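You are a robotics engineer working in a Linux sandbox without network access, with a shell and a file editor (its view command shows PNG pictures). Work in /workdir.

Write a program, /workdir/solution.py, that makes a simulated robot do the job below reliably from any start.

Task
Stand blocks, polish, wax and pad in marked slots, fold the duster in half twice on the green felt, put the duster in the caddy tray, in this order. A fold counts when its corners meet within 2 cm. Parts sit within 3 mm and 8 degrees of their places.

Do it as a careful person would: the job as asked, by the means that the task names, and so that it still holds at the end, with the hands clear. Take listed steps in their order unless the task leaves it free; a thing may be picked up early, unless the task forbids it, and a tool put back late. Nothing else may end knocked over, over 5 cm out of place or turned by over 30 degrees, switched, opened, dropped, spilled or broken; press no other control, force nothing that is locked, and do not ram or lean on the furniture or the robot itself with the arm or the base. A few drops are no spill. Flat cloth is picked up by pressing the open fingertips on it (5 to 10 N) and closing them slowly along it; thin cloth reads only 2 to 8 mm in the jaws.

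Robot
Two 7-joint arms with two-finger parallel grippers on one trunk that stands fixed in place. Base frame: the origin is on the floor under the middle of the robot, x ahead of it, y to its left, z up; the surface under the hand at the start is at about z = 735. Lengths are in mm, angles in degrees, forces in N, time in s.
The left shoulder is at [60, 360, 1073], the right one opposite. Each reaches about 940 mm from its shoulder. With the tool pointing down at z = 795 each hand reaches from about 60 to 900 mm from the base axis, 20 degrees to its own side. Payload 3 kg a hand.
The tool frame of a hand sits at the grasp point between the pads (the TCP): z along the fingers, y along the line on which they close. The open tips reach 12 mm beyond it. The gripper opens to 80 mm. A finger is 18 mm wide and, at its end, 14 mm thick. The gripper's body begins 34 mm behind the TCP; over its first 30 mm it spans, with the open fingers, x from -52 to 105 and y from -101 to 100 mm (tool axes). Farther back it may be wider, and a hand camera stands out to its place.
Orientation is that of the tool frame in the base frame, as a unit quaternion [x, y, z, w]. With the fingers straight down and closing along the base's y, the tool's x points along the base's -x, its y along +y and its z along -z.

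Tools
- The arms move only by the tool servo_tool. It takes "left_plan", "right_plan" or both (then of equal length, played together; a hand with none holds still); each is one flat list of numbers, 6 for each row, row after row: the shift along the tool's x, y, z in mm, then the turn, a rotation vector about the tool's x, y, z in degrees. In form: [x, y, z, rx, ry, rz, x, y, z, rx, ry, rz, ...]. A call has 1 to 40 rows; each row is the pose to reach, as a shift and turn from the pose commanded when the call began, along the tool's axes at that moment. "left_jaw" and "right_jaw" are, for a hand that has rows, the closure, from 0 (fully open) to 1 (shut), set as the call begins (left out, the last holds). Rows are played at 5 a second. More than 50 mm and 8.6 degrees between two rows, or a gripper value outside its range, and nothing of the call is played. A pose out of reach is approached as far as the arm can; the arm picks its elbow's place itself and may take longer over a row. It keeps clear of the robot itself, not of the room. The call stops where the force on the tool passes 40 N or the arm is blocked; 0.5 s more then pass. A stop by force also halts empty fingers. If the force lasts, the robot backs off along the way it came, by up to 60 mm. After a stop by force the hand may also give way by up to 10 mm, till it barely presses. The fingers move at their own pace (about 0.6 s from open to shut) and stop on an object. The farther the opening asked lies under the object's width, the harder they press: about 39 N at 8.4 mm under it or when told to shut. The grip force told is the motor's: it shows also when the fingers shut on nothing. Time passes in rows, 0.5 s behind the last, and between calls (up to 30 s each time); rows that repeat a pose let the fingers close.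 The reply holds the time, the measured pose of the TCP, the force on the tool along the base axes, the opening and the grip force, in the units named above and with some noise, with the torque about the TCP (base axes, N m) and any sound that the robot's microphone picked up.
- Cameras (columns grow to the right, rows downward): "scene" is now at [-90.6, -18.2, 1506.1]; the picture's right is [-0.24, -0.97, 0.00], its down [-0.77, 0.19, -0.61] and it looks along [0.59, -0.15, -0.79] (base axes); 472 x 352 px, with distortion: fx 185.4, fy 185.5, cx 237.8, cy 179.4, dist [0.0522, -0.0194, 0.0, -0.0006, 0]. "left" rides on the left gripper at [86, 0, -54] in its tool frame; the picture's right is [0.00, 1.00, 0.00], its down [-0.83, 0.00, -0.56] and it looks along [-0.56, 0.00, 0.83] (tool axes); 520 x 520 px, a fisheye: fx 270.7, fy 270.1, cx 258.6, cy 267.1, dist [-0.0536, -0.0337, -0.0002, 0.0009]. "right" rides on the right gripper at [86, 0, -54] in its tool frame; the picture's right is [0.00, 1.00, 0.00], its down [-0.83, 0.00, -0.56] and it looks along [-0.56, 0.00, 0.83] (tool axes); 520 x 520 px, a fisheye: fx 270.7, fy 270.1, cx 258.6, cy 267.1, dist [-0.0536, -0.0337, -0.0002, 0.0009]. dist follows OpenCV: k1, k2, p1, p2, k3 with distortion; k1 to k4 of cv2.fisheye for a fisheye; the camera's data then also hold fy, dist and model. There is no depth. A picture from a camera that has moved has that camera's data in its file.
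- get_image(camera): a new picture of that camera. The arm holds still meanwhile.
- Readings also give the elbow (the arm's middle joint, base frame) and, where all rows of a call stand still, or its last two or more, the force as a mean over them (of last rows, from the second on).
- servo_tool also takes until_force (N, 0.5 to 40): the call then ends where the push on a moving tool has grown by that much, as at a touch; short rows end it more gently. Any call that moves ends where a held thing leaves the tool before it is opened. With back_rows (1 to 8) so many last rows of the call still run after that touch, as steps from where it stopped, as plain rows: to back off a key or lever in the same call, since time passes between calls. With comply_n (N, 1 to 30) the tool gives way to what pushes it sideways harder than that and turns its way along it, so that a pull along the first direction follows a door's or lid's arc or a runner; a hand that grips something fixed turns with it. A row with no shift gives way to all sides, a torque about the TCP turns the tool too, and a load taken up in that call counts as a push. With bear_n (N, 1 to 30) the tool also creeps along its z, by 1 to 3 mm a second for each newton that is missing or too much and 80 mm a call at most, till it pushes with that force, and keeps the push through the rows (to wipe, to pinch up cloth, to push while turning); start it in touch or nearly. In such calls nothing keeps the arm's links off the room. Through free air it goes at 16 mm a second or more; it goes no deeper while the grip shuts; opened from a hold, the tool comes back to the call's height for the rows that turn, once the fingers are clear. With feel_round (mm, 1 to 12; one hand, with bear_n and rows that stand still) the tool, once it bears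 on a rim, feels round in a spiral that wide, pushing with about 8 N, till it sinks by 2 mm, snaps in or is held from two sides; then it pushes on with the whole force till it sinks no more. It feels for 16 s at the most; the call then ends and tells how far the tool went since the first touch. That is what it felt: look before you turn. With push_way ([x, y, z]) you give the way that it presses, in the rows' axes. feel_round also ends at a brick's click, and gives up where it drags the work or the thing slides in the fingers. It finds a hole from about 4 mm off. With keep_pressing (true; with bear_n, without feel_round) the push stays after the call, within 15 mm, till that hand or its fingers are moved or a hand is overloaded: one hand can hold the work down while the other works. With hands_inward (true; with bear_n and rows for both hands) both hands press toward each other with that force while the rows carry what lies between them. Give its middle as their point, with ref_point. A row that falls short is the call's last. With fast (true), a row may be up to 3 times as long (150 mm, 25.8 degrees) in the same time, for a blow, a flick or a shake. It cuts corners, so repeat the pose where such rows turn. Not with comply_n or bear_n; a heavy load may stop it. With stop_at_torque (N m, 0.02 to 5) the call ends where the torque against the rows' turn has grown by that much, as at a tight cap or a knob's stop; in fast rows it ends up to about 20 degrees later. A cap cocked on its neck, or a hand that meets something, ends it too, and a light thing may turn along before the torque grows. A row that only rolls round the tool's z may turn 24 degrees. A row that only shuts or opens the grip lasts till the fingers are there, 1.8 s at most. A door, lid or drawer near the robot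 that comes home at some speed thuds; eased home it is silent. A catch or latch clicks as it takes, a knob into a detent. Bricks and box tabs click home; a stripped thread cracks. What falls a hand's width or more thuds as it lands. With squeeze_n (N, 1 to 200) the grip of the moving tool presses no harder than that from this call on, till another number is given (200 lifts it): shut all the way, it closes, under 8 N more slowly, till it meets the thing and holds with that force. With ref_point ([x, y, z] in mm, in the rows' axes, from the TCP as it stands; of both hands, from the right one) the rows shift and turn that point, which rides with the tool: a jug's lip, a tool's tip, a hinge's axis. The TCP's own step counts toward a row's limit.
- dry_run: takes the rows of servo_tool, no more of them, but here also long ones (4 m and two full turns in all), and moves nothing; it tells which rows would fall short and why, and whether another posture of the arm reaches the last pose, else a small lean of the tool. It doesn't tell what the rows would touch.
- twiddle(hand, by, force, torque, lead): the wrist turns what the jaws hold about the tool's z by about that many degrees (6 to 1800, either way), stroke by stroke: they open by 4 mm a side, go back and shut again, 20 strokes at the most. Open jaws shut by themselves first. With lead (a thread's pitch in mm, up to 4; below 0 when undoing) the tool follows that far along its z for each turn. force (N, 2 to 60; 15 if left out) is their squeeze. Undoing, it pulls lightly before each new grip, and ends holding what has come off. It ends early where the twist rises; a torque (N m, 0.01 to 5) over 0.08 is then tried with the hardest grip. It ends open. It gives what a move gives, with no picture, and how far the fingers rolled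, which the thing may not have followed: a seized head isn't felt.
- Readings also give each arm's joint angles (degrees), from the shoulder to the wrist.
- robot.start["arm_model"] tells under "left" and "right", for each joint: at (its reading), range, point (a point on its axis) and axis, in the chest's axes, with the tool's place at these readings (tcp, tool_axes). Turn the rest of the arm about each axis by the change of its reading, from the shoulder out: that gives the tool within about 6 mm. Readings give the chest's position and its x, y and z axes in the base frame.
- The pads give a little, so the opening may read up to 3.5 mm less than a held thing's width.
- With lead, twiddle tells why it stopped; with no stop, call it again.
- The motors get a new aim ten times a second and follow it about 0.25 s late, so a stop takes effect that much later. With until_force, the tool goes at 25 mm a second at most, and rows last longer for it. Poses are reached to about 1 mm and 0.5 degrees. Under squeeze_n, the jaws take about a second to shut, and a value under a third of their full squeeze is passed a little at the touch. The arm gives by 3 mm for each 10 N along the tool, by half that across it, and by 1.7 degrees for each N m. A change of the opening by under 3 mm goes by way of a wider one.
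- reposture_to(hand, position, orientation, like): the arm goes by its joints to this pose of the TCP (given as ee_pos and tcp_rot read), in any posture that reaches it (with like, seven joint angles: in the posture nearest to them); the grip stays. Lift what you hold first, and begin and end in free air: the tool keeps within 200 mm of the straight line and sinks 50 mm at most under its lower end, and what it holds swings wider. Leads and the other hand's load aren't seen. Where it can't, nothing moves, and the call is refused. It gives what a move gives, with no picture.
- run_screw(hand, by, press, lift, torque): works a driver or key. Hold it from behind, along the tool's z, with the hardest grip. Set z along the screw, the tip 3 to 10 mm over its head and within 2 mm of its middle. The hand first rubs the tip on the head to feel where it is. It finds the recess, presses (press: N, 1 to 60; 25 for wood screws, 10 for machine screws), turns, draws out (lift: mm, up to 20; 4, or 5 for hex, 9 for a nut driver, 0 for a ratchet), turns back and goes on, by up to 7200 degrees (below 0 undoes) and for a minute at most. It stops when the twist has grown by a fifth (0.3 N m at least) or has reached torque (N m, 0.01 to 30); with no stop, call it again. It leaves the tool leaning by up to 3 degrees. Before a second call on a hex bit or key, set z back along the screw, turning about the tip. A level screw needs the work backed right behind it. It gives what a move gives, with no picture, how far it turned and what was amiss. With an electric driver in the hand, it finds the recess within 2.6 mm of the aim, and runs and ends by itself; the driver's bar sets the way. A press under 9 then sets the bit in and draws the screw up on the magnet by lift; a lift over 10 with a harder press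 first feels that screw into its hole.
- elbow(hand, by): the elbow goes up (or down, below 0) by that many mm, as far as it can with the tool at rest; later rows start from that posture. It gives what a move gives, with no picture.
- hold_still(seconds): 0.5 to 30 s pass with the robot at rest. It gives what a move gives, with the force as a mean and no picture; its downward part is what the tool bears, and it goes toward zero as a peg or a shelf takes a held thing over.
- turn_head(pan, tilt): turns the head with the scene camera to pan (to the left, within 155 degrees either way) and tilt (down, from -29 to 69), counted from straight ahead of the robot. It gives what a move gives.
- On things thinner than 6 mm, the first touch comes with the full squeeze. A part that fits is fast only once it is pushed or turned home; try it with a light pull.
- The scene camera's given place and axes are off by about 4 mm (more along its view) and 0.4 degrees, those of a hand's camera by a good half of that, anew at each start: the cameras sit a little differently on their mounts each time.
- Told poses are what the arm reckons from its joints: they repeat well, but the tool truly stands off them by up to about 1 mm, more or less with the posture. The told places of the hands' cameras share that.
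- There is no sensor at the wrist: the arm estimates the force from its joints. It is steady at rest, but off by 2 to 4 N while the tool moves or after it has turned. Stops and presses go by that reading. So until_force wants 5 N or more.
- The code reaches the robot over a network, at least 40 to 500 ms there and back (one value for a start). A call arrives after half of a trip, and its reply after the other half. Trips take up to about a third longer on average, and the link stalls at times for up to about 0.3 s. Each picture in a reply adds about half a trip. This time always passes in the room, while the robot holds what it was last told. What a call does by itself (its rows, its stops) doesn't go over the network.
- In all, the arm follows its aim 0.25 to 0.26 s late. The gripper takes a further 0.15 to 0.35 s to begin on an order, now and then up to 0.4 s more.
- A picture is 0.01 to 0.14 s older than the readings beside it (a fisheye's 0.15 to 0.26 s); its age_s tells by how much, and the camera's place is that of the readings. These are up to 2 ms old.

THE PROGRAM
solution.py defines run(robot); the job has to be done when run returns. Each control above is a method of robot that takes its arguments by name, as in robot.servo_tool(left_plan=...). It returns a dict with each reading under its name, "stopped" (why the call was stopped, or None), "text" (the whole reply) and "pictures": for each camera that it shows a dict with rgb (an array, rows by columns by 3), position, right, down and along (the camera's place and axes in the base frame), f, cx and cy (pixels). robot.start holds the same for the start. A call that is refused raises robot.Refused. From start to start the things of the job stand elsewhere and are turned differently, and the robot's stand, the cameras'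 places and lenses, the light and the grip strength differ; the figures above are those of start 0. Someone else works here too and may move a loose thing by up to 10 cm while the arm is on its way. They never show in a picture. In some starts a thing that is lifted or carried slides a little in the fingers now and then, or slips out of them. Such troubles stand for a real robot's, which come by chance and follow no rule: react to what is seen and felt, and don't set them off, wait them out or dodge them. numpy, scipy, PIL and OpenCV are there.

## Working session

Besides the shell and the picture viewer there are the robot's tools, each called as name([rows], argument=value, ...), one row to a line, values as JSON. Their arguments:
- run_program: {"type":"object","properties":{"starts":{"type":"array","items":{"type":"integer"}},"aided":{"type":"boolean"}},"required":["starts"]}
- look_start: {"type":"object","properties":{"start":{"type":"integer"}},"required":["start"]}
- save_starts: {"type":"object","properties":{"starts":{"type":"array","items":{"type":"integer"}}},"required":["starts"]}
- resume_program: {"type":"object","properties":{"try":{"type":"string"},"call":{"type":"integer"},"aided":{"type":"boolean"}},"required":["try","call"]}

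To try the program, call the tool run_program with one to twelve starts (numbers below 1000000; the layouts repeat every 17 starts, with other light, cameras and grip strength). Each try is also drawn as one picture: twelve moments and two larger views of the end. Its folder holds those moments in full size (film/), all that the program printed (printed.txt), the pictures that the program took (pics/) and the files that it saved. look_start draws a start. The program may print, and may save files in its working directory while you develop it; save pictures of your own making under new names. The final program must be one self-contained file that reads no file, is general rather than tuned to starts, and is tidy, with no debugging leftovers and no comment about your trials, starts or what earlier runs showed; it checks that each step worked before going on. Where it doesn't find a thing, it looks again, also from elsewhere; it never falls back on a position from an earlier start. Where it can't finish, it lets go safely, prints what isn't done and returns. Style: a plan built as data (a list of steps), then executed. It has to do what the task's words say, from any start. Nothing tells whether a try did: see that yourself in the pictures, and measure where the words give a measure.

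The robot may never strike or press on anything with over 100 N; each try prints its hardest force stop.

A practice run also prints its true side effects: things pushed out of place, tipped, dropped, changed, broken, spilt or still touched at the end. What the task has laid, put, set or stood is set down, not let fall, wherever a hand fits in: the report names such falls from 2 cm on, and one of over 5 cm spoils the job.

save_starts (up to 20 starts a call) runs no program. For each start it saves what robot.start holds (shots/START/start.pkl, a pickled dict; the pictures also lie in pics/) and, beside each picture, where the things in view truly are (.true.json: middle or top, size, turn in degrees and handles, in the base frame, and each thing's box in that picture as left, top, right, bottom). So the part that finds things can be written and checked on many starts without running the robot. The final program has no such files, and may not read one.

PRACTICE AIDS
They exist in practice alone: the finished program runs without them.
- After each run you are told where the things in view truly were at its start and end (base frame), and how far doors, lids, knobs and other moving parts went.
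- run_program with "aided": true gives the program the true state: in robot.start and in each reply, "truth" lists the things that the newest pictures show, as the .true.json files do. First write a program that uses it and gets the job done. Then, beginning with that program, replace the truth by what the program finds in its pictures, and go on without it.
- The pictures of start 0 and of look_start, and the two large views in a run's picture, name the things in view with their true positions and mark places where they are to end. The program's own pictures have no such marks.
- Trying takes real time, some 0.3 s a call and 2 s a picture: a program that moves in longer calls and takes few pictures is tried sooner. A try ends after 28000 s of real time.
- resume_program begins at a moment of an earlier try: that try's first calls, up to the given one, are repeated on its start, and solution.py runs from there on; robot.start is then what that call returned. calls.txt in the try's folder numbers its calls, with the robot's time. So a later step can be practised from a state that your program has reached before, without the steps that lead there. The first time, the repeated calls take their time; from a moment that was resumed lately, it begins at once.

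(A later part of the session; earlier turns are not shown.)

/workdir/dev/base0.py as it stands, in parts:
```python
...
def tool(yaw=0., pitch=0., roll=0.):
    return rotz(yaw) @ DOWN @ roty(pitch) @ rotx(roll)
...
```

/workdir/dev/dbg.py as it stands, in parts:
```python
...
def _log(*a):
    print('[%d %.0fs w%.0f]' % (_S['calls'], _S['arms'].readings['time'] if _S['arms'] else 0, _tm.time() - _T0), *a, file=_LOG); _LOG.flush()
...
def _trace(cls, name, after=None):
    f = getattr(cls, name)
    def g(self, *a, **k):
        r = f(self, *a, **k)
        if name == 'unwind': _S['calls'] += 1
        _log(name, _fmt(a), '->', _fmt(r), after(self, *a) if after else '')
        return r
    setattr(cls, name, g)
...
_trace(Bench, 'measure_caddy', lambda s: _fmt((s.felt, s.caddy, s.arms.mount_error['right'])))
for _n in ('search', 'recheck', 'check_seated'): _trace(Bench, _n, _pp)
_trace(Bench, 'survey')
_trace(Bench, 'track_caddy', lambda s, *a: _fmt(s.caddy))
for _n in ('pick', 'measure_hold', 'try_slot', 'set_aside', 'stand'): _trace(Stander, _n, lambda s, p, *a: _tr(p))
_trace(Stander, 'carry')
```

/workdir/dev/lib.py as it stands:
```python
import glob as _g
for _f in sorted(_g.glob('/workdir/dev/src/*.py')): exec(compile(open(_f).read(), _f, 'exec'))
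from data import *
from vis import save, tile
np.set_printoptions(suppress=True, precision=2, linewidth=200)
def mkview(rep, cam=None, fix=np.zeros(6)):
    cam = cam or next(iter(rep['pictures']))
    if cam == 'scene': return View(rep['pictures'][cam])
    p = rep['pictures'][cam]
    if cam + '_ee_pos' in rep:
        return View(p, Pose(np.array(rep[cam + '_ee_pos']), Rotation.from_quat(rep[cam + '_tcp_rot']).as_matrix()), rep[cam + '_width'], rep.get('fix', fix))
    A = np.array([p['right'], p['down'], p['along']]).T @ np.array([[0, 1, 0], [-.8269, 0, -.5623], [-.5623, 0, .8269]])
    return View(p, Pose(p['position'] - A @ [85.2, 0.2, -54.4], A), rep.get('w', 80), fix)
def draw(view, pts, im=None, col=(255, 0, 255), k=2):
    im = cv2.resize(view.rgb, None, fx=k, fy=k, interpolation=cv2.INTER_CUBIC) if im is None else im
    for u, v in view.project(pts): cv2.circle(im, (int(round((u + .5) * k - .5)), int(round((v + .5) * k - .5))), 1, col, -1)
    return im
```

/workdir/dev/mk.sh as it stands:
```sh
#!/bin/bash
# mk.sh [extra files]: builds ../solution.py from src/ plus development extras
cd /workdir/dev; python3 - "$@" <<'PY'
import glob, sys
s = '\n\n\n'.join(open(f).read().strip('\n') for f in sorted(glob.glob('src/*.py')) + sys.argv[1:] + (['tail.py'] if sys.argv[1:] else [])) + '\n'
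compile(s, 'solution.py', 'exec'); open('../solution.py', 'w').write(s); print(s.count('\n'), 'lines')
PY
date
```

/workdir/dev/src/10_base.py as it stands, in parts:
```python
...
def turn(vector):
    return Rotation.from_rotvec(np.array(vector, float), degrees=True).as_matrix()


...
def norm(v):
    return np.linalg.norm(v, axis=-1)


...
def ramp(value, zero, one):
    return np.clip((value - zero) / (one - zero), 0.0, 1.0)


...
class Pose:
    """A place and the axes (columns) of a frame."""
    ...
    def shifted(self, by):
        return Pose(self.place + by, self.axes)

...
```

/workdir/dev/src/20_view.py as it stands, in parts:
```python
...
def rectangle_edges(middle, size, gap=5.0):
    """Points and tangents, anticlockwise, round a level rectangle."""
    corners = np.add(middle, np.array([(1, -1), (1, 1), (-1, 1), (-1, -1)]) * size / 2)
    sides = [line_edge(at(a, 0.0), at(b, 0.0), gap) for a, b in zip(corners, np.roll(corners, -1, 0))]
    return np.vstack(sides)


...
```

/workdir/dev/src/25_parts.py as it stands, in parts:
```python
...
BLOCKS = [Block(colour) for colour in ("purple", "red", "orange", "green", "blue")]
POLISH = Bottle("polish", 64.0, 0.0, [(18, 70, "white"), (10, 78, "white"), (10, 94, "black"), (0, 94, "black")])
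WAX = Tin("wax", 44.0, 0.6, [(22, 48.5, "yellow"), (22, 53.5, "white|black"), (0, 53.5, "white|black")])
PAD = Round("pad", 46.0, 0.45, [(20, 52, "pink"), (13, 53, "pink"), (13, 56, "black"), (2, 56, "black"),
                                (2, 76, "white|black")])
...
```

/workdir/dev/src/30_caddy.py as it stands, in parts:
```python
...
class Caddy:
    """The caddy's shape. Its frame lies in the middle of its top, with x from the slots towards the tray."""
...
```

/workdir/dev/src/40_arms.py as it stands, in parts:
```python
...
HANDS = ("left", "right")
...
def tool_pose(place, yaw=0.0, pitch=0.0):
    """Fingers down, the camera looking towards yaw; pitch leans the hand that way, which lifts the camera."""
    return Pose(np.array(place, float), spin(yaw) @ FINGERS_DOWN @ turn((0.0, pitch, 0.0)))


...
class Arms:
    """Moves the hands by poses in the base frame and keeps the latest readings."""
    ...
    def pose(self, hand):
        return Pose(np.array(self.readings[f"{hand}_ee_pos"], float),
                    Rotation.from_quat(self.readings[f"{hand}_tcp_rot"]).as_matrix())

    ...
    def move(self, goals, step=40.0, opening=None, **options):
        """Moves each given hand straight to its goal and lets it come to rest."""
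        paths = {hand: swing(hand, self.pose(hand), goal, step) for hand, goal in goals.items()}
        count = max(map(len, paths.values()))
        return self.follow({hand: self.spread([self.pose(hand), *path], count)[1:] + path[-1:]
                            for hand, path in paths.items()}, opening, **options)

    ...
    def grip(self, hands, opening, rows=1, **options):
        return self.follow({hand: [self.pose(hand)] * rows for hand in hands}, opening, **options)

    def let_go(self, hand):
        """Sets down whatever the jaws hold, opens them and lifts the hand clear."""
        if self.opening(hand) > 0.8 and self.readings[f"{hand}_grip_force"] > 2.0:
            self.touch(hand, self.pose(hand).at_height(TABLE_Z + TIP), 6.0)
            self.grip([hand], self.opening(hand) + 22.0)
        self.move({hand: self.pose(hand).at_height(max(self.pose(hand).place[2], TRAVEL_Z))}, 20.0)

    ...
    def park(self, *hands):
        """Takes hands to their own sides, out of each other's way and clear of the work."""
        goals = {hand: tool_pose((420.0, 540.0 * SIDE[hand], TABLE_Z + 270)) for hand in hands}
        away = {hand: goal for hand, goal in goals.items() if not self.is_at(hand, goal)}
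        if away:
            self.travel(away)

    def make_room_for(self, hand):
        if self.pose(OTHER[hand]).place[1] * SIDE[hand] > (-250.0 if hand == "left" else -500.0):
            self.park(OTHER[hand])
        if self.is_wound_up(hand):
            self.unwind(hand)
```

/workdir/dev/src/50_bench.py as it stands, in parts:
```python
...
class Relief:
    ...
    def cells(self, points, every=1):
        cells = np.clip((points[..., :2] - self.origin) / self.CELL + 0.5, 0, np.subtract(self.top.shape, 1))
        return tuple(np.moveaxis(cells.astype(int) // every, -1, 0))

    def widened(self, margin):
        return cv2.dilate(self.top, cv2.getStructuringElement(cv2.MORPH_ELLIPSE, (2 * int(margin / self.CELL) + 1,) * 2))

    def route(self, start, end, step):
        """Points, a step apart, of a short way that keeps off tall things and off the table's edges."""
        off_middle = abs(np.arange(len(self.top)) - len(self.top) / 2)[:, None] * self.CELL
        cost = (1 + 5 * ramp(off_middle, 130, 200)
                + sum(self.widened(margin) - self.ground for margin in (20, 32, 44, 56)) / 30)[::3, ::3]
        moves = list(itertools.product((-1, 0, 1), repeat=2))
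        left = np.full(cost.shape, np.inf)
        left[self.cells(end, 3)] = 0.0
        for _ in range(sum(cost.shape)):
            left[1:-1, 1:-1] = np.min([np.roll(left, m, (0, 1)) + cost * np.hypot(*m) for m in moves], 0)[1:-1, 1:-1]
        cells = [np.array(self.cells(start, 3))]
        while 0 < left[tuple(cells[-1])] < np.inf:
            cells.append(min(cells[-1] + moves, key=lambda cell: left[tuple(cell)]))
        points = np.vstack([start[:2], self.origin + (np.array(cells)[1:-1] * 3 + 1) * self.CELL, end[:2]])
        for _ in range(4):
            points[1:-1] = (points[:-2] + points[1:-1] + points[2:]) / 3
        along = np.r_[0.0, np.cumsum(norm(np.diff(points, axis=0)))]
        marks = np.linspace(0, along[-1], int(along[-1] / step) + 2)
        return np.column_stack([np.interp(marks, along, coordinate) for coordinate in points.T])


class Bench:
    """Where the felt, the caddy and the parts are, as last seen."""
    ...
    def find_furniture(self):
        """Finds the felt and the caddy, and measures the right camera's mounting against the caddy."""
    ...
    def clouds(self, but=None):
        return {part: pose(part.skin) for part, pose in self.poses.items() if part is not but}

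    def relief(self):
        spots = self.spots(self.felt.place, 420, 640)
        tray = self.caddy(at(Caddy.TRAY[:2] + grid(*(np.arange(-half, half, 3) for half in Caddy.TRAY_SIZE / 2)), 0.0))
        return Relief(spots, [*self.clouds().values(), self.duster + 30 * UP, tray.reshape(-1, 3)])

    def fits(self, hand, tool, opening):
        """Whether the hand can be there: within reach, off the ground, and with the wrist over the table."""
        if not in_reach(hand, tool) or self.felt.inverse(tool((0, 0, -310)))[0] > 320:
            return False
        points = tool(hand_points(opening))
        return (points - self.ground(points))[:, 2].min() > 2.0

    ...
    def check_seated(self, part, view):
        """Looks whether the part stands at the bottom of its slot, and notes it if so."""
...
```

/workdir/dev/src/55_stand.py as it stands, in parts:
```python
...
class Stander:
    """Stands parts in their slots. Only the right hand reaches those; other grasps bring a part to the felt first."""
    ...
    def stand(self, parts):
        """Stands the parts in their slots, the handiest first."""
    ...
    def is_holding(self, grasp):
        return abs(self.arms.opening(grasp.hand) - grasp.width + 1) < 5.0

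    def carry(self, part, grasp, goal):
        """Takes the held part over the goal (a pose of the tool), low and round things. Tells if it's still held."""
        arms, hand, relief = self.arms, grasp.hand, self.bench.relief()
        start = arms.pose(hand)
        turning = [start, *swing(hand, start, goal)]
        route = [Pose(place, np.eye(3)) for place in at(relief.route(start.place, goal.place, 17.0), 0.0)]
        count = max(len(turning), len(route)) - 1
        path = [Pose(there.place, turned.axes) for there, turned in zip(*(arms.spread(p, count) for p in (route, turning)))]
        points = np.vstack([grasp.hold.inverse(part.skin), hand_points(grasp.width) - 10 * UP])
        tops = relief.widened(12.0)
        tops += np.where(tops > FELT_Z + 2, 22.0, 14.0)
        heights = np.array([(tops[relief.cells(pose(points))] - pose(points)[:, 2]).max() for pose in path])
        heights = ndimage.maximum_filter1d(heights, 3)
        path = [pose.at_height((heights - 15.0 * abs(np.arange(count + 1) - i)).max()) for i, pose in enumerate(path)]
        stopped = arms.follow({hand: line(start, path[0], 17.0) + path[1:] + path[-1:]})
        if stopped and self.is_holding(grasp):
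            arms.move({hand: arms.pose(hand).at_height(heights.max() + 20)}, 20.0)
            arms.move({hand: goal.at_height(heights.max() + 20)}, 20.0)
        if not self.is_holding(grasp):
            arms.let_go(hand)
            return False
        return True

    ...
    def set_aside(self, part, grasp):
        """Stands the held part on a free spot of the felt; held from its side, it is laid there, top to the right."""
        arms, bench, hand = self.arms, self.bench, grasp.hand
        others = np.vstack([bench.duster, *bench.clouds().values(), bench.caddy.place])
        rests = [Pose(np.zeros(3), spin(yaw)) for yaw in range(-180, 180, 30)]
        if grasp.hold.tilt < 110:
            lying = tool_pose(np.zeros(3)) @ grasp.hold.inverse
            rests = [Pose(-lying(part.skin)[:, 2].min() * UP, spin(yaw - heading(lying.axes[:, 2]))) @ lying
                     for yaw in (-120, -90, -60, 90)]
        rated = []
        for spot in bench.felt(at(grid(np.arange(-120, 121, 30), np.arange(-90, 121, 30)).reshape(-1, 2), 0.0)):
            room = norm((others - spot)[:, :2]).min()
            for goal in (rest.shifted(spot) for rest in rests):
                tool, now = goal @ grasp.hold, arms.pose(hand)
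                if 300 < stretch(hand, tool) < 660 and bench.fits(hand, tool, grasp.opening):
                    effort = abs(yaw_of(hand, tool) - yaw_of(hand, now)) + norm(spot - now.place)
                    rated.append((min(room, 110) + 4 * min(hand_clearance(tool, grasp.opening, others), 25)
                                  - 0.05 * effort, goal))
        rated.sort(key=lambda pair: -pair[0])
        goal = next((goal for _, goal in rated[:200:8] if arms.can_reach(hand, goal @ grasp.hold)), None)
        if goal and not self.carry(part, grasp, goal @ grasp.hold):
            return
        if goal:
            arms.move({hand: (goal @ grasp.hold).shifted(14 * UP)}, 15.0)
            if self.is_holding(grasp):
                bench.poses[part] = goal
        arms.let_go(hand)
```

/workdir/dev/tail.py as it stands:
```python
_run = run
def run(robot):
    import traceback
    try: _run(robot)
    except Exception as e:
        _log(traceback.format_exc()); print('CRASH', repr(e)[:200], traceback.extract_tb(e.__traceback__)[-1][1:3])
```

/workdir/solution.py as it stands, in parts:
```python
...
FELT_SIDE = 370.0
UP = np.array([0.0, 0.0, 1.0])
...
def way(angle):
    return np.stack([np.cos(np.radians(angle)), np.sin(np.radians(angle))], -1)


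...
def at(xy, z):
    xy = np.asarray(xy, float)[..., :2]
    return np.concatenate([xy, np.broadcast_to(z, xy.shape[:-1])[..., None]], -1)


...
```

```bash
cd /workdir/dev; cat > ed.py <<'E'
class Ed:
    def __init__(s,p): s.p='/workdir/dev/'+p; s.s=open(s.p).read()
    def rep(s,a,b):
        assert s.s.count(a)==1,(s.s.count(a),a)
        s.s=s.s.replace(a,b); open(s.p,'w').write(s.s); return s
    def cut(s,a,b,new):
        i=s.s.index(a); j=s.s.index(b,i) if b else len(s.s)
        s.s=s.s[:i]+new+s.s[j:]; open(s.p,'w').write(s.s); return s
E
python3 - <<'E'
from ed import Ed
e=Ed('src/50_bench.py')
e.cut("    def route(","        moves = list(",'''    def depth_within(self, points):
        """How far inside the hull of the points each spot lies."""
        mask = np.zeros(self.top.shape, np.uint8)
        cv2.fillConvexPoly(mask, cv2.convexHull(np.column_stack(self.cells(points)[::-1]).astype(np.int32)), 1)
        return ndimage.distance_transform_edt(mask) * self.CELL

    def route(self, start, end, step, floor, pits):
        """Points, a step apart, of a short way within the hull of the floor that keeps off tall things and pits."""
        inside = self.depth_within(np.vstack([floor[:, :2], start[:2] + 45 * way(np.arange(0, 360, 45))]))
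        cost = (1 + 5 * ramp(inside, 60, 0) + 50 * (inside == 0) + 4 * sum(self.depth_within(pit) > 0 for pit in pits)
                + sum(self.widened(margin) - self.ground for margin in (20, 32, 44, 56)) / 30)[::3, ::3]
''')
e.rep('''    def fits(''','''    def route(self, relief, start, end, step):
        floor = np.vstack([self.felt(rectangle_edges(0.0, FELT_SIDE)[:, :3]),
                           self.caddy(rectangle_edges(0.0, Caddy.SIZE)[:, :3])])
        pits = [self.caddy(at(middle + 32 * way(np.arange(0, 360, 45)), 0.0)) for middle in self.slots.values()]
        return relief.route(start, end, step, floor, pits)

    def fits(''')
e=Ed('src/55_stand.py')
e.rep("relief.route(start.place, goal.place, 17.0)","self.bench.route(relief, start.place, goal.place, 17.0)")
e.cut("        if goal and not self.carry",None,'''        if not goal:
            self.misses.append((hand, arms.pose(hand)))
        elif self.carry(part, grasp, goal @ grasp.hold):
            arms.move({hand: (goal @ grasp.hold).shifted(14 * UP)}, 15.0)
            if self.is_holding(grasp):
                bench.poses[part] = goal
        arms.let_go(hand)
''')
e=Ed('dbg.py')
e.rep("for _n in ('search', 'recheck', 'check_seated')","for _n in ('search', 'recheck', 'check_seated', 'tell_ends')")
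e.rep("'set_aside', 'stand')","'set_aside', 'carry')").rep("_trace(Stander, 'carry')","")
E
cat > x_parts.py <<'E'
def run(robot):
    arms = Arms(robot); bench = Bench(arms); st = Stander(arms, bench)
    bench.find_furniture()
    try:
        for p in (BLOCKS,[POLISH],[WAX],[PAD]): st.stand(p)
    except StepFailed as e: print(e)
    arms.make_room_for('right'); arms.park(*HANDS)
    arms.grip(HANDS, 80)
E
cat > x_drop.py <<'E'
_carry = Stander.carry; _done = set()
def _dropper(self, part, grasp, goal):
    arms, h = self.arms, grasp.hand
    rng = np.random.default_rng(int(abs(arms.pose(h).place).sum() * 10))
    if part not in _done and grasp.final and goal.place[1] < self.bench.felt.place[1] - 200:
        _done.add(part); mode = rng.choice(['tip', 'caddy', 'none'], p=[.5, .3, .2] if part in BLOCKS else [.6, .4, 0])
        if mode == 'tip':
            o = np.vstack([self.bench.duster, *self.bench.clouds().values()])
            sp = max(self.bench.felt(at(rng.uniform(-90, 90, (5, 2)), 0)), key=lambda p: norm((o - p)[:, :2]).min())
            if not _carry(self, part, grasp, tool_pose(sp, rng.uniform(-40, 130)) @ Pose(np.zeros(3), turn((rng.choice([-33, 33]), 0, 0) if part in BLOCKS and rng.random() < .7 else (0, 58, 0)))): return False
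        elif mode == 'caddy':
            if not _carry(self, part, grasp, Pose(self.bench.caddy((rng.uniform(-130, -50), rng.uniform(-40, 120), 0)), goal.axes)): return False
        if mode != 'none':
            arms.grip([h], 80); arms.let_go(h); _log('DROPPED', part.name, mode); return False
    return _carry(self, part, grasp, goal)
Stander.carry = _dropper
E
python3 t7.py | head -16 | tail -9; ./mk.sh dbg.py x_drop.py x_parts.py
```

```text
0.10303926467895508
4 green block right True 0.03401637077331543
[[ 307  307  295  285  279  277  276  276  276  278  279  280  283  287  293  300  309  320  331  343  355  366  375  381  384  384  384  384  384  384  384  384  384  384  384  384  384  384  384
   384  384  383  381  375  365  354  342  342]
 [ 223  223  211  197  181  165  148  131  114   97   80   63   47   30   14   -1  -15  -28  -41  -53  -65  -78  -92 -108 -125 -142 -159 -175 -192 -209 -226 -243 -260 -277 -294 -311 -328 -345 -362
  -379 -396 -412 -429 -445 -459 -471 -483 -483]
 [ 795  807  807  797  797  797  797  797  799  799  799  799  799  799  799  799  799  799  799  799  799  799  799  799  799  799  799  799  799  799  799  809  824  839  839  839  839  839  839
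   839  839  839  839  839  839  839  839  839]]
0.09214901924133301
1520 lines
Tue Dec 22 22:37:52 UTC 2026
```

run_program(starts=[4,8,7], aided=true)

```text
start 4: the program ran to its end; ended at 720 s after 383 calls; force stops 1, the hardest at 50 N; side effects: none; picture: runs/012_start4/film.png
truly, at the start (base frame, mm): purple sanding block middle [336.0, 137.0, 765.0], turned 4.0 degrees; red sanding block middle [459.0, 110.0, 765.0], turned 147.0 degrees; orange sanding block middle [533.0, 113.0, 765.0], turned 74.0 degrees; green sanding block middle [307.0, 223.0, 765.0], turned -150.0 degrees; blue sanding block middle [397.0, 117.0, 765.0], turned 22.0 degrees; polish bottle middle [421.0, 239.0, 782.0], turned 91.0 degrees; wax tin middle [535.0, 171.0, 762.0], turned -102.0 degrees; buffing pad middle [352.0, 28.0, 775.0], turned 10.0 degrees; duster middle [670.0, 109.0, 751.0], its own corners [[597.0, 180.0, 740.0], [685.0, 197.0, 736.0], [668.0, 49.0, 736.0], [594.0, 55.0, 738.0]], 24% lying open; green felt top [464.0, -106.0, 737.0], turned 90.0 degrees; caddy tray top [576.0, -436.0, 741.0], turned -90.0 degrees; door lever middle [872.0, 462.0, 1021.0], turned to -0.0 degrees (shut 0.0, open 40.0); finishing caddy middle [492.0, -436.0, 752.0], turned -90.0 degrees
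truly, at the end (base frame, mm): purple sanding block middle [340.0, -342.0, 773.0], turned -90.0 degrees; red sanding block middle [340.0, -390.0, 773.0], turned 90.0 degrees; orange sanding block middle [340.0, -436.0, 773.0], turned 90.0 degrees; green sanding block middle [340.0, -482.0, 773.0], turned 90.0 degrees; blue sanding block middle [340.0, -531.0, 773.0], turned -90.0 degrees; polish bottle middle [349.0, -424.0, 821.0], turned 178.0 degrees; wax tin middle [535.0, 171.0, 762.0], turned -102.0 degrees; buffing pad middle [352.0, 28.0, 775.0], turned 10.0 degrees; duster middle [670.0, 109.0, 751.0], its own corners [[597.0, 180.0, 740.0], [685.0, 197.0, 736.0], [668.0, 49.0, 736.0], [594.0, 55.0, 738.0]], 24% lying open; green felt top [464.0, -106.0, 737.0], turned 90.0 degrees; caddy tray top [574.0, -436.0, 741.0], turned -90.0 degrees; finishing caddy middle [490.0, -436.0, 752.0], turned -90.0 degrees; blue work t-shirt middle [429.0, -848.0, 785.0], its own corners (two of the hem, then the upper outer ends) [[386.0, -947.0, 741.0], [405.0, -915.0, 740.0], [469.0, -945.0, 769.0], [455.0, -945.0, 743.0]], the middle of its top edge [451.0, -790.0, 818.0], 12% lying open; washing basket middle [435.0, -845.0, 777.0], turned -180.0 degrees
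truly, parts that move: door lever turns from 0 (shut) to 40 (open) degrees: -0 at the start, -0 to -0 on the way, -0 at the end
no hand can get at the polish

start 8: the program ran to its end; ended at 373 s after 180 calls; force stops 0; side effects: none; picture: runs/012_start8/film.png
truly, at the start (base frame, mm): purple sanding block middle [515.0, 131.0, 765.0], turned 112.0 degrees; red sanding block middle [372.0, 80.0, 765.0], turned 175.0 degrees; orange sanding block middle [437.0, 70.0, 765.0], turned -103.0 degrees; green sanding block middle [461.0, -35.0, 767.0], turned 120.0 degrees; blue sanding block middle [668.0, -35.0, 767.0], turned -112.0 degrees; polish bottle middle [662.0, 186.0, 782.0], turned -52.0 degrees; wax tin middle [626.0, 94.0, 762.0], turned 32.0 degrees; buffing pad middle [567.0, -64.0, 775.0], turned 69.0 degrees; duster middle [772.0, 54.0, 752.0], its own corners [[701.0, 139.0, 745.0], [786.0, 149.0, 736.0], [788.0, -40.0, 736.0], [682.0, 38.0, 736.0]], 26% lying open; green felt top [564.0, -156.0, 737.0], turned 90.0 degrees; caddy tray top [676.0, -486.0, 741.0], turned -90.0 degrees; finishing caddy middle [592.0, -486.0, 752.0], turned -90.0 degrees
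truly, at the end (base frame, mm): purple sanding block middle [592.0, -538.0, 765.0], turned -171.0 degrees; red sanding block middle [442.0, -439.0, 773.0], turned 90.0 degrees; orange sanding block middle [442.0, -486.0, 773.0], turned -90.0 degrees; green sanding block middle [443.0, -533.0, 773.0], turned 90.0 degrees; blue sanding block middle [442.0, -580.0, 773.0], turned -90.0 degrees; polish bottle middle [662.0, 186.0, 782.0], turned -52.0 degrees; wax tin middle [626.0, 94.0, 762.0], turned 32.0 degrees; buffing pad middle [567.0, -64.0, 775.0], turned 69.0 degrees; duster middle [772.0, 54.0, 752.0], its own corners [[701.0, 139.0, 745.0], [786.0, 149.0, 736.0], [788.0, -40.0, 736.0], [682.0, 38.0, 736.0]], 26% lying open; green felt top [564.0, -156.0, 737.0], turned 90.0 degrees; caddy tray top [676.0, -486.0, 741.0], turned -90.0 degrees; finishing caddy middle [592.0, -486.0, 752.0], turned -90.0 degrees; blue work t-shirt middle [529.0, -899.0, 785.0], its own corners (two of the hem, then the upper outer ends) [[486.0, -997.0, 741.0], [505.0, -965.0, 740.0], [569.0, -995.0, 769.0], [554.0, -995.0, 743.0]], the middle of its top edge [551.0, -840.0, 818.0], 12% lying open; washing basket middle [535.0, -895.0, 777.0], turned 180.0 degrees
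the purple block is nowhere to be seen

start 7: the program ran to its end; ended at 562 s after 264 calls; force stops 10, the hardest at 50 N; side effects: none; picture: runs/012_start7/film.png
truly, at the start (base frame, mm): purple sanding block middle [439.0, 8.0, 767.0], turned 112.0 degrees; red sanding block middle [387.0, 312.0, 765.0], turned -84.0 degrees; orange sanding block middle [431.0, 191.0, 765.0], turned 70.0 degrees; green sanding block middle [613.0, 90.0, 767.0], turned 9.0 degrees; blue sanding block middle [402.0, 254.0, 765.0], turned 56.0 degrees; polish bottle middle [507.0, 222.0, 782.0], turned -86.0 degrees; wax tin middle [485.0, 295.0, 762.0], turned -162.0 degrees; buffing pad middle [403.0, 74.0, 775.0], turned 58.0 degrees; duster middle [738.0, 213.0, 750.0], its own corners [[668.0, 256.0, 736.0], [725.0, 310.0, 736.0], [766.0, 134.0, 736.0], [676.0, 130.0, 736.0]], 25% lying open; green felt top [514.0, -56.0, 737.0], turned 90.0 degrees; caddy tray top [626.0, -386.0, 741.0], turned -90.0 degrees; finishing caddy middle [542.0, -386.0, 752.0], turned -90.0 degrees
truly, at the end (base frame, mm): purple sanding block middle [392.0, -292.0, 773.0], turned 90.0 degrees; red sanding block middle [391.0, -338.0, 773.0], turned -90.0 degrees; orange sanding block middle [392.0, -386.0, 773.0], turned 90.0 degrees; green sanding block middle [392.0, -432.0, 773.0], turned -90.0 degrees; blue sanding block middle [392.0, -480.0, 773.0], turned 90.0 degrees; polish bottle middle [559.0, -138.0, 755.0], turned -31.0 degrees; wax tin middle [485.0, 295.0, 762.0], turned -162.0 degrees; buffing pad middle [403.0, 74.0, 775.0], turned 58.0 degrees; duster middle [738.0, 213.0, 750.0], its own corners [[668.0, 256.0, 736.0], [725.0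, 310.0, 736.0], [766.0, 134.0, 736.0], [676.0, 130.0, 736.0]], 25% lying open; green felt top [514.0, -56.0, 737.0], turned 90.0 degrees; caddy tray top [626.0, -386.0, 741.0], turned -90.0 degrees; finishing caddy middle [542.0, -386.0, 752.0], turned -90.0 degrees; blue work t-shirt middle [479.0, -799.0, 785.0], its own corners (two of the hem, then the upper outer ends) [[436.0, -897.0, 741.0], [455.0, -865.0, 740.0], [519.0, -895.0, 769.0], [504.0, -895.0, 743.0]], the middle of its top edge [501.0, -740.0, 818.0], 12% lying open; washing basket middle [485.0, -795.0, 777.0], turned 180.0 degrees
the polish is nowhere to be seen
```

```bash
cd /workdir; cat > dev/sl.sh <<'E'
#!/bin/bash
# short log
grep -v "track_caddy\|touch \[\]\|survey ()\|measure_hold\|measure_caddy\|carry.*> True\|check_seated.*None P" /workdir/runs/$1/log.txt | awk -F'[[ ]' -v a=${2:-0} -v b=${3:-9999} '$2>=a && $2<=b' | sed -E 's/ [0-9]+s w[0-9]+\]/]/; s/ block//g; s/\(V(, V)*\), arr, //; s/-> None//; s/\.[0-9]+//g; s/  +/ /g; s/\[ /[/g; s/left the tool.*/left/; s/foot \[[^]]*\] //' | cut -c1-170
E
chmod +x dev/sl.sh; dev/sl.sh 012_start4 15 | grep -v "recheck.*P(.*tilt 0\|search.*P(.*tilt 0\|try_slot.*(0, 0)) -> True\|pick.*> True.*tilt [01]$"
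```

```text
[22] DROPPED green caddy
[29] search (green, 1, 0) None TRUE [400, -267, 747] yaw -92 tilt 90
[29] search (green, None, 0) P([400 -296 747. ] [0 -127 -127]) TRUE [400, -267, 747] yaw -92 tilt 90
[31] tell_ends (green) P([400 -296 747. ] [0 -127 -127]) TRUE [400, -267, 747] yaw -92 tilt 90
[40] DROPPED red tip
[48] search (red, 1, 0) None TRUE [428, -98, 747] yaw -28 tilt 90
[48] search (green, 1, 0) None TRUE [400, -267, 747] yaw -92 tilt 90
[48] search (red, None, 0) P([402 -82 747. ] [80 48 48]) TRUE [428, -98, 747] yaw -28 tilt 90
[48] search (green, None, 0) P([401 -297. 747. ] [0 -127. -127. ]) TRUE [400, -267, 747] yaw -92 tilt 90
[51] tell_ends (red) P([402 -82 747. ] [80 48 48]) TRUE [428, -98, 747] yaw -28 tilt 90
[55] tell_ends (green) P([401 -297. 747. ] [0 -127. -127. ]) TRUE [400, -267, 747] yaw -92 tilt 90
[57] unwind (right) [-3, -22, 2, 149, 1, 53, -1]
[103] set_aside (orange, G(left w50 False up [0 0])) TRUE [584, -74, 767] yaw 60 tilt 0
[112] DROPPED orange tip
[120] search (red, 1, 0) None TRUE [428, -98, 747] yaw -28 tilt 90
[120] search (orange, 1, 0) None TRUE [549, -194, 747] yaw -15 tilt 90
[120] search (green, 1, 0) None TRUE [400, -267, 747] yaw -92 tilt 90
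[120] search (red, None, 0) P([402 -82 747. ] [80 47 47]) TRUE [428, -98, 747] yaw -28 tilt 90
[120] search (orange, None, 0) None TRUE [549, -194, 747] yaw -15 tilt 90
[120] search (green, None, 0) P([401 -296 747. ] [0 -127 -127]) TRUE [400, -267, 747] yaw -92 tilt 90
[122] unwind (right) [-2, -22, 2, 149, 1, 53, -1]
[126] search (orange, 1, 0) None TRUE [549, -194, 747] yaw -15 tilt 90
[126] search (orange, None, 0) P([520 -184 747. ] [76 57. 57. ]) TRUE [549, -194, 747] yaw -15 tilt 90
[129] tell_ends (red) P([402 -82 747. ] [80 47 47]) TRUE [428, -98, 747] yaw -28 tilt 90
[133] tell_ends (green) P([401 -296 747. ] [0 -127 -127]) TRUE [400, -267, 747] yaw -92 tilt 90
[135] tell_ends (orange) P([520 -184 747. ] [76 57. 57. ]) TRUE [549, -194, 747] yaw -15 tilt 90
[138] recheck (green, V) P([400 -296 747] [0 -126 -127]) TRUE [400, -267, 747] yaw -92 tilt 90
[141] pick (green, G(right w50 False up [-40 0])) -> True TRUE [400, -268, 747] yaw 168 tilt 90
[146] set_aside (green, G(right w50 False up [-40 0])) TRUE [343, -194, 767] yaw -179 tilt 0
[162] stop: stopped in row 8 (right hand): the force on the tool passed its limit at 50 N (the readings are from after the stop) [] (array([327, -481, 819]), 19)
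[164] try_slot (green, G(right w20 True up [-10 -1]), (0, 0)) -> False TRUE [330, -481, 800] yaw 92 tilt 4
[168] try_slot (green, G(right w20 True up [-22 -3]), (0, 0)) -> False TRUE [329, -480, 805] yaw 93 tilt 17
[172] try_slot (green, G(right w20 True up [-22 -3]), (1, 0)) -> False TRUE [329, -479, 805] yaw 93 tilt 17
[182] try_slot (green, G(right w20 True up [-25 -3]), (-1, -0)) -> False TRUE [335, -482, 789] yaw 92 tilt 22
[192] try_slot (green, G(right w20 True up [-25 -3]), (-0, 0)) -> False TRUE [333, -481, 792] yaw 92 tilt 22
[202] try_slot (green, G(right w20 True up [-25 -3]), (0, -0)) -> False TRUE [334, -482, 788] yaw 92 tilt 23
[208] set_aside (green, G(right w20 True up [-25 -3])) TRUE [586, -43, 767] yaw 124 tilt 0
[210] unwind (right) [-2, -22, 3, 149, 1, 53, -0]
[232] recheck (orange, V) P([521 -184 747] [75 57 57]) TRUE [549, -194, 747] yaw -15 tilt 90
[235] pick (orange, G(right w50 False up [-41 -0])) -> True TRUE [549, -192, 747] yaw -103 tilt 90
[240] set_aside (orange, G(right w50 False up [-41 -0])) TRUE [555, -194, 767] yaw 180 tilt 0
[258] recheck (red, V) P([399 -83. 747] [79 48. 48]) TRUE [428, -98, 747] yaw -28 tilt 90
[261] pick (red, G(left w50 False up [-41 -0])) -> True TRUE [427, -98, 747] yaw 65 tilt 90
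[266] set_aside (red, G(left w50 False up [-41 -0])) TRUE [434, -134, 767] yaw 150 tilt 0
[269] unwind (right) [-2, -22, 2, 149, 1, 52, -0]
[279] stop: ["right hand out of reach, approached as far as the arm can: row 7 (row 7: the arm would meet the robot's body; short by 3 mm and 0 degrees)"] (array([338, -3
[280] stop: ["right hand out of reach, approached as far as the arm can: row 1 (row 1: the arm would meet the robot's body; short by 3 mm and 0 degrees)"] (array([338, -3
[281] stop: ["right hand out of reach, approached as far as the arm can: row 1 (row 1: the arm would meet the robot's body; short by 3 mm and 0 degrees)"] (array([338, -3
[281] try_slot (red, G(right w20 True up [-0 -1]), (0, 0)) -> False TRUE [340, -389, 793] yaw 90 tilt 1
[284] stop: ["right hand out of reach, approached as far as the arm can: row 1 (row 1: the arm would meet the robot's body; short by 5 mm and 0 degrees)"] (array([338, -3
[285] stop: ["right hand out of reach, approached as far as the arm can: row 1 (row 1: the arm would meet the robot's body; short by 4 mm and 0 degrees)"] (array([338. , 
[287] stop: ["right hand out of reach, approached as far as the arm can: row 4 (row 4: the arm would meet the robot's body; short by 4 mm and 0 degrees)"] (array([338, -3
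[287] try_slot (red, G(right w20 True up [-0 -1]), (0, 0)) -> False TRUE [340, -389, 799] yaw 90 tilt 0
[288] stop: ["right hand out of reach, approached as far as the arm can: row 1 (row 1: the arm would meet the robot's body; short by 9 mm and 0 degrees)"] (array([338, -3
[295] stop: ["right hand out of reach, approached as far as the arm can: row 4 (row 4: the arm would meet the robot's body; short by 5 mm and 0 degrees)"] (array([338, -3
[295] try_slot (red, G(right w20 True up [-0 -1]), (1, 0)) -> False TRUE [340, -389, 798] yaw 90 tilt 0
[296] stop: ["right hand out of reach, approached as far as the arm can: row 1 (row 1: the arm would meet the robot's body; short by 9 mm and 0 degrees)"] (array([338, -3
[303] stop: ["right hand out of reach, approached as far as the arm can: row 3 (row 3: the arm would meet the robot's body; short by 4 mm and 0 degrees)"] (array([338, -3
[303] try_slot (red, G(right w20 True up [-1 -1]), (-1, -0)) -> False TRUE [340, -389, 798] yaw 90 tilt 0
[304] stop: ["right hand out of reach, approached as far as the arm can: row 1 (row 1: the arm would meet the robot's body; short by 9 mm and 1 degrees)"] (array([338, -3
[311] stop: ["right hand out of reach, approached as far as the arm can: row 3 (row 3: the arm would meet the robot's body; short by 4 mm and 0 degrees)"] (array([338, -3
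[311] try_slot (red, G(right w20 True up [-1 -1]), (-0, 0)) -> False TRUE [340, -389, 798] yaw 90 tilt 0
[312] stop: ["right hand out of reach, approached as far as the arm can: row 1 (row 1: the arm would meet the robot's body; short by 9 mm and 1 degrees)"] (array([338, -3
[314] stop: ["right hand out of reach, approached as far as the arm can: row 1 (row 1: the arm would meet the robot's body; short by 3 mm and 1 degrees)"] (array([338, -3
[315] stop: ["right hand out of reach, approached as far as the arm can: row 1 (row 1: the arm would meet the robot's body; short by 3 mm and 1 degrees)"] (array([338, -3
[316] stop: ["right hand out of reach, approached as far as the arm can: row 1 (row 1: the arm would meet the robot's body; short by 3 mm and 1 degrees)"] (array([338, -3
[317] stop: ["right hand out of reach, approached as far as the arm can: row 1 (row 1: the arm would meet the robot's body; short by 3 mm and 1 degrees)"] (array([338, -3
[318] stop: ["right hand out of reach, approached as far as the arm can: row 1 (row 1: the arm would meet the robot's body; short by 3 mm and 1 degrees)"] (array([338, -3
[319] stop: ["right hand out of reach, approached as far as the arm can: row 3 (row 3: the arm would meet the robot's body; short by 4 mm and 0 degrees)"] (array([338, -3
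[319] try_slot (red, G(right w20 True up [-1 -1]), (0, -0)) -> False TRUE [340, -389, 798] yaw 90 tilt 0
[320] stop: ["right hand out of reach, approached as far as the arm can: row 1 (row 1: the arm would meet the robot's body; short by 9 mm and 1 degrees)"] (array([338, -3
[325] set_aside (red, G(right w20 True up [-1 -1])) TRUE [434, -195, 767] yaw 90 tilt 0
[327] unwind (right) [-2, -22, 2, 149, 1, 53, -1]
[354] DROPPED polish caddy
[361] search (polish, 1, 0) None TRUE [349, -424, 821] yaw 178 tilt 90
[361] search (polish, None, 0) None TRUE [349, -424, 821] yaw 178 tilt 90
[363] unwind (right) [-2, -22, 2, 149, 1, 52, -1]
[367] search (polish, 1, 0) None TRUE [349, -424, 821] yaw 178 tilt 90
[367] search (polish, None, 0) None TRUE [349, -424, 821] yaw 178 tilt 90
[374] search (polish, 1, 0) None TRUE [349, -424, 821] yaw 178 tilt 90
[374] search (polish, None, 0) P([132 -268 729] [50 51 -51]) TRUE [349, -424, 821] yaw 178 tilt 90
```

```bash
cd /workdir; sed -i 's/| cut -c1-170/| sed -E "s\/out of reach, approached as far as the arm can: row [0-9]+ .row [0-9]+: \/\/; s\/stopped in row [0-9]+ \/\/; s\/.the readings are from after the stop.\/\/" | cut -c1-150 | uniq -f1 -w40/' dev/sl.sh; awk -F'[[ ]' '$2>=150 && $2<=163' runs/012_start4/log.txt | cut -c1-190; dev/sl.sh 012_start8 135 | grep -v "recheck.*P(.*tilt 0\|search.*P(.*tilt 0\|try_slot.*(0, 0)) -> True\|pick.*> True.*tilt [01]$\|, 1, 0)"; echo;  dev/sl.sh 012_start7 15 | grep -v "recheck.*P(.*tilt 0\|search.*P(.*tilt 0\|try_slot.*(0, 0)) -> True\|pick.*> True.*tilt [01]$\|, 1, 0)\|unwind"
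```

```text
[151 329s w313] pick (green block, G(right w20 True foot [ 0.3 -1.6 47.5] up [-0.3  0.2])) -> True TRUE [342.0, -194.0, 767.0] yaw -178.0 tilt 0
[152 335s w323] carry (green block, G(right w20 True foot [ 0.3 -1.6 47.5] up [-0.3  0.2]), P([ 342.3 -480.6  816.4] [ -0.3 179.7   0.2])) -> True TRUE [343.0, -481.0, 855.0] yaw 91.0 tilt 1
[153 335s w324] measure_hold (green block, G(right w20 True foot [-4.6 -0.8 61.8] up [-11.4  -1.6]), V) -> True TRUE [343.0, -481.0, 855.0] yaw 91.0 tilt 1
[153 335s w324] track_caddy (V, (arr)) -> True P([ 492.3 -434.2  768.9] [0.  0.1 0.2])
[154 337s w327] carry (green block, G(right w20 True foot [-4.6 -0.8 61.8] up [-11.4  -1.6]), P([ 325.1 -479.7  837.7] [ -2.4 168.5  -2.1])) -> True TRUE [327.0, -480.0, 837.0] yaw 92.0 tilt
[156 338s w330] measure_hold (green block, G(right w20 True foot [-4.9 -1.1 61.8] up [-10.9  -1.8]), V) -> True TRUE [329.0, -480.0, 821.0] yaw 92.0 tilt 11
[156 338s w330] track_caddy (V, (arr)) -> True P([ 492.4 -434.4  769. ] [0.  0.1 0.2])
[162 347s w340]    stop: stopped in row 8 (right hand): the force on the tool passed its limit at 50 N (the readings are from after the stop) [] (array([ 327.8, -481.3,  819.1]), 19.5)
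[163 348s w342]    stop: stopped in row 2 (right hand): touch [] (array([ 328.1, -480.8,  818.2]), 19.5)
[161] unwind (right) [-2, -22, 2, 149, 1, 53, -0]
[163] search (purple, None, 0) None TRUE [592, -538, 765] yaw -171 tilt 90
[167] search (purple, None, 0) None TRUE [592, -538, 765] yaw -171 tilt 90
[174] search (purple, None, 0) None TRUE [592, -538, 765] yaw -171 tilt 90
[177] check_seated (purple, V) None TRUE [592, -538, 765] yaw -171 tilt 90

[22] DROPPED green caddy
[29] search (green, None, 0) None TRUE [421, -382, 799] yaw -90 tilt 0
[42] stop: (right hand): the force on the tool passed its limit at 40 N  [] (array([396, -386, 867]), 19)
[55] set_aside (orange, G(right w20 True up [1 -0])) TRUE [393, -141, 767] yaw 90 tilt 0
[63] stop: (right hand): the force on the tool passed its limit at 40 N  [] (array([395, -385, 855]), 19)
[78] set_aside (orange, G(right w20 True up [3 -0])) TRUE [395, -142, 767] yaw 90 tilt 0
[105] DROPPED blue tip
[113] search (green, None, 0) None TRUE [473, -381, 788] yaw -94 tilt 60
[113] search (blue, None, 0) P([507 -157 762. ] [-58 75 58]) TRUE [514, -129, 762] yaw 165 tilt 90
[117] search (green, None, 0) None TRUE [473, -381, 788] yaw -94 tilt 60
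[124] search (green, None, 0) None TRUE [473, -381, 788] yaw -94 tilt 60
[127] check_seated (green, V) None TRUE [473, -381, 788] yaw -94 tilt 60
[129] tell_ends (blue) P([507 -157 762. ] [-58 75 58]) TRUE [514, -129, 762] yaw 165 tilt 90
[165] search (blue, (V), arr) P([505 -158 762. ] [-57 76. 57]) TRUE [514, -129, 762] yaw 165 tilt 90
[165] recheck (blue, V) P([505 -158 762. ] [-57 76. 57]) TRUE [514, -129, 762] yaw 165 tilt 90
[168] pick (blue, G(right w20 False up [-41 -0])) -> True TRUE [514, -129, 762] yaw 165 tilt 90
[173] set_aside (blue, G(right w20 False up [-41 -0])) TRUE [515, -112, 767] yaw 150 tilt 0
[197] search (green, None, 0) None TRUE [473, -405, 779] yaw -26 tilt 90
[201] search (green, None, 0) P([452 -384 779. ] [84 35 35]) TRUE [473, -405, 779] yaw -26 tilt 90
[203] tell_ends (green) P([452 -384 779. ] [84 35 35]) TRUE [473, -405, 779] yaw -26 tilt 90
[206] recheck (green, V) P([451 -385 779] [84 36 36]) TRUE [473, -405, 779] yaw -26 tilt 90
[209] pick (green, G(right w50 False up [-41. 0])) -> True TRUE [472, -405, 779] yaw -99 tilt 90
[214] set_aside (green, G(right w50 False up [-41. 0])) TRUE [486, -143, 767] yaw -30 tilt 0
[236] DROPPED polish tip
[244] search (polish, None, 0) None TRUE [559, -138, 755] yaw -31 tilt 90
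[248] search (polish, None, 0) None TRUE [559, -138, 755] yaw -31 tilt 90
[255] search (polish, None, 0) None TRUE [559, -138, 755] yaw -31 tilt 90
[258] check_seated (polish, V) None TRUE [559, -138, 755] yaw -31 tilt 90
```

```bash
cd /workdir; ls; ls dev dev/src; wc -l dev/src/*.py; cat dev/mk.sh
```

```text
dev
pics
runs
shots
solution.py
start0
dev:
base0.py
data.py
dbg.py
e1.py
e2.py
e3.py
ed.py
lib.py
mk.sh
mont.py
sl.sh
src
t1.py
t2.py
t3.py
t4.py
t5.py
t6.py
t7.py
tail.py
vis.py
x_drop.py
x_e.py
x_parts.py

dev/src:
10_base.py
20_view.py
25_parts.py
30_caddy.py
40_arms.py
50_bench.py
55_stand.py
  113 dev/src/10_base.py
  233 dev/src/20_view.py
  222 dev/src/25_parts.py
  105 dev/src/30_caddy.py
  215 dev/src/40_arms.py
  242 dev/src/50_bench.py
  285 dev/src/55_stand.py
 1415 total
#!/bin/bash
# mk.sh [extra files]: builds ../solution.py from src/ plus development extras
cd /workdir/dev; python3 - "$@" <<'PY'
import glob, sys
s = '\n\n\n'.join(open(f).read().strip('\n') for f in sorted(glob.glob('src/*.py')) + sys.argv[1:] + (['tail.py'] if sys.argv[1:] else [])) + '\n'
compile(s, 'solution.py', 'exec'); open('../solution.py', 'w').write(s); print(s.count('\n'), 'lines')
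PY
date
```

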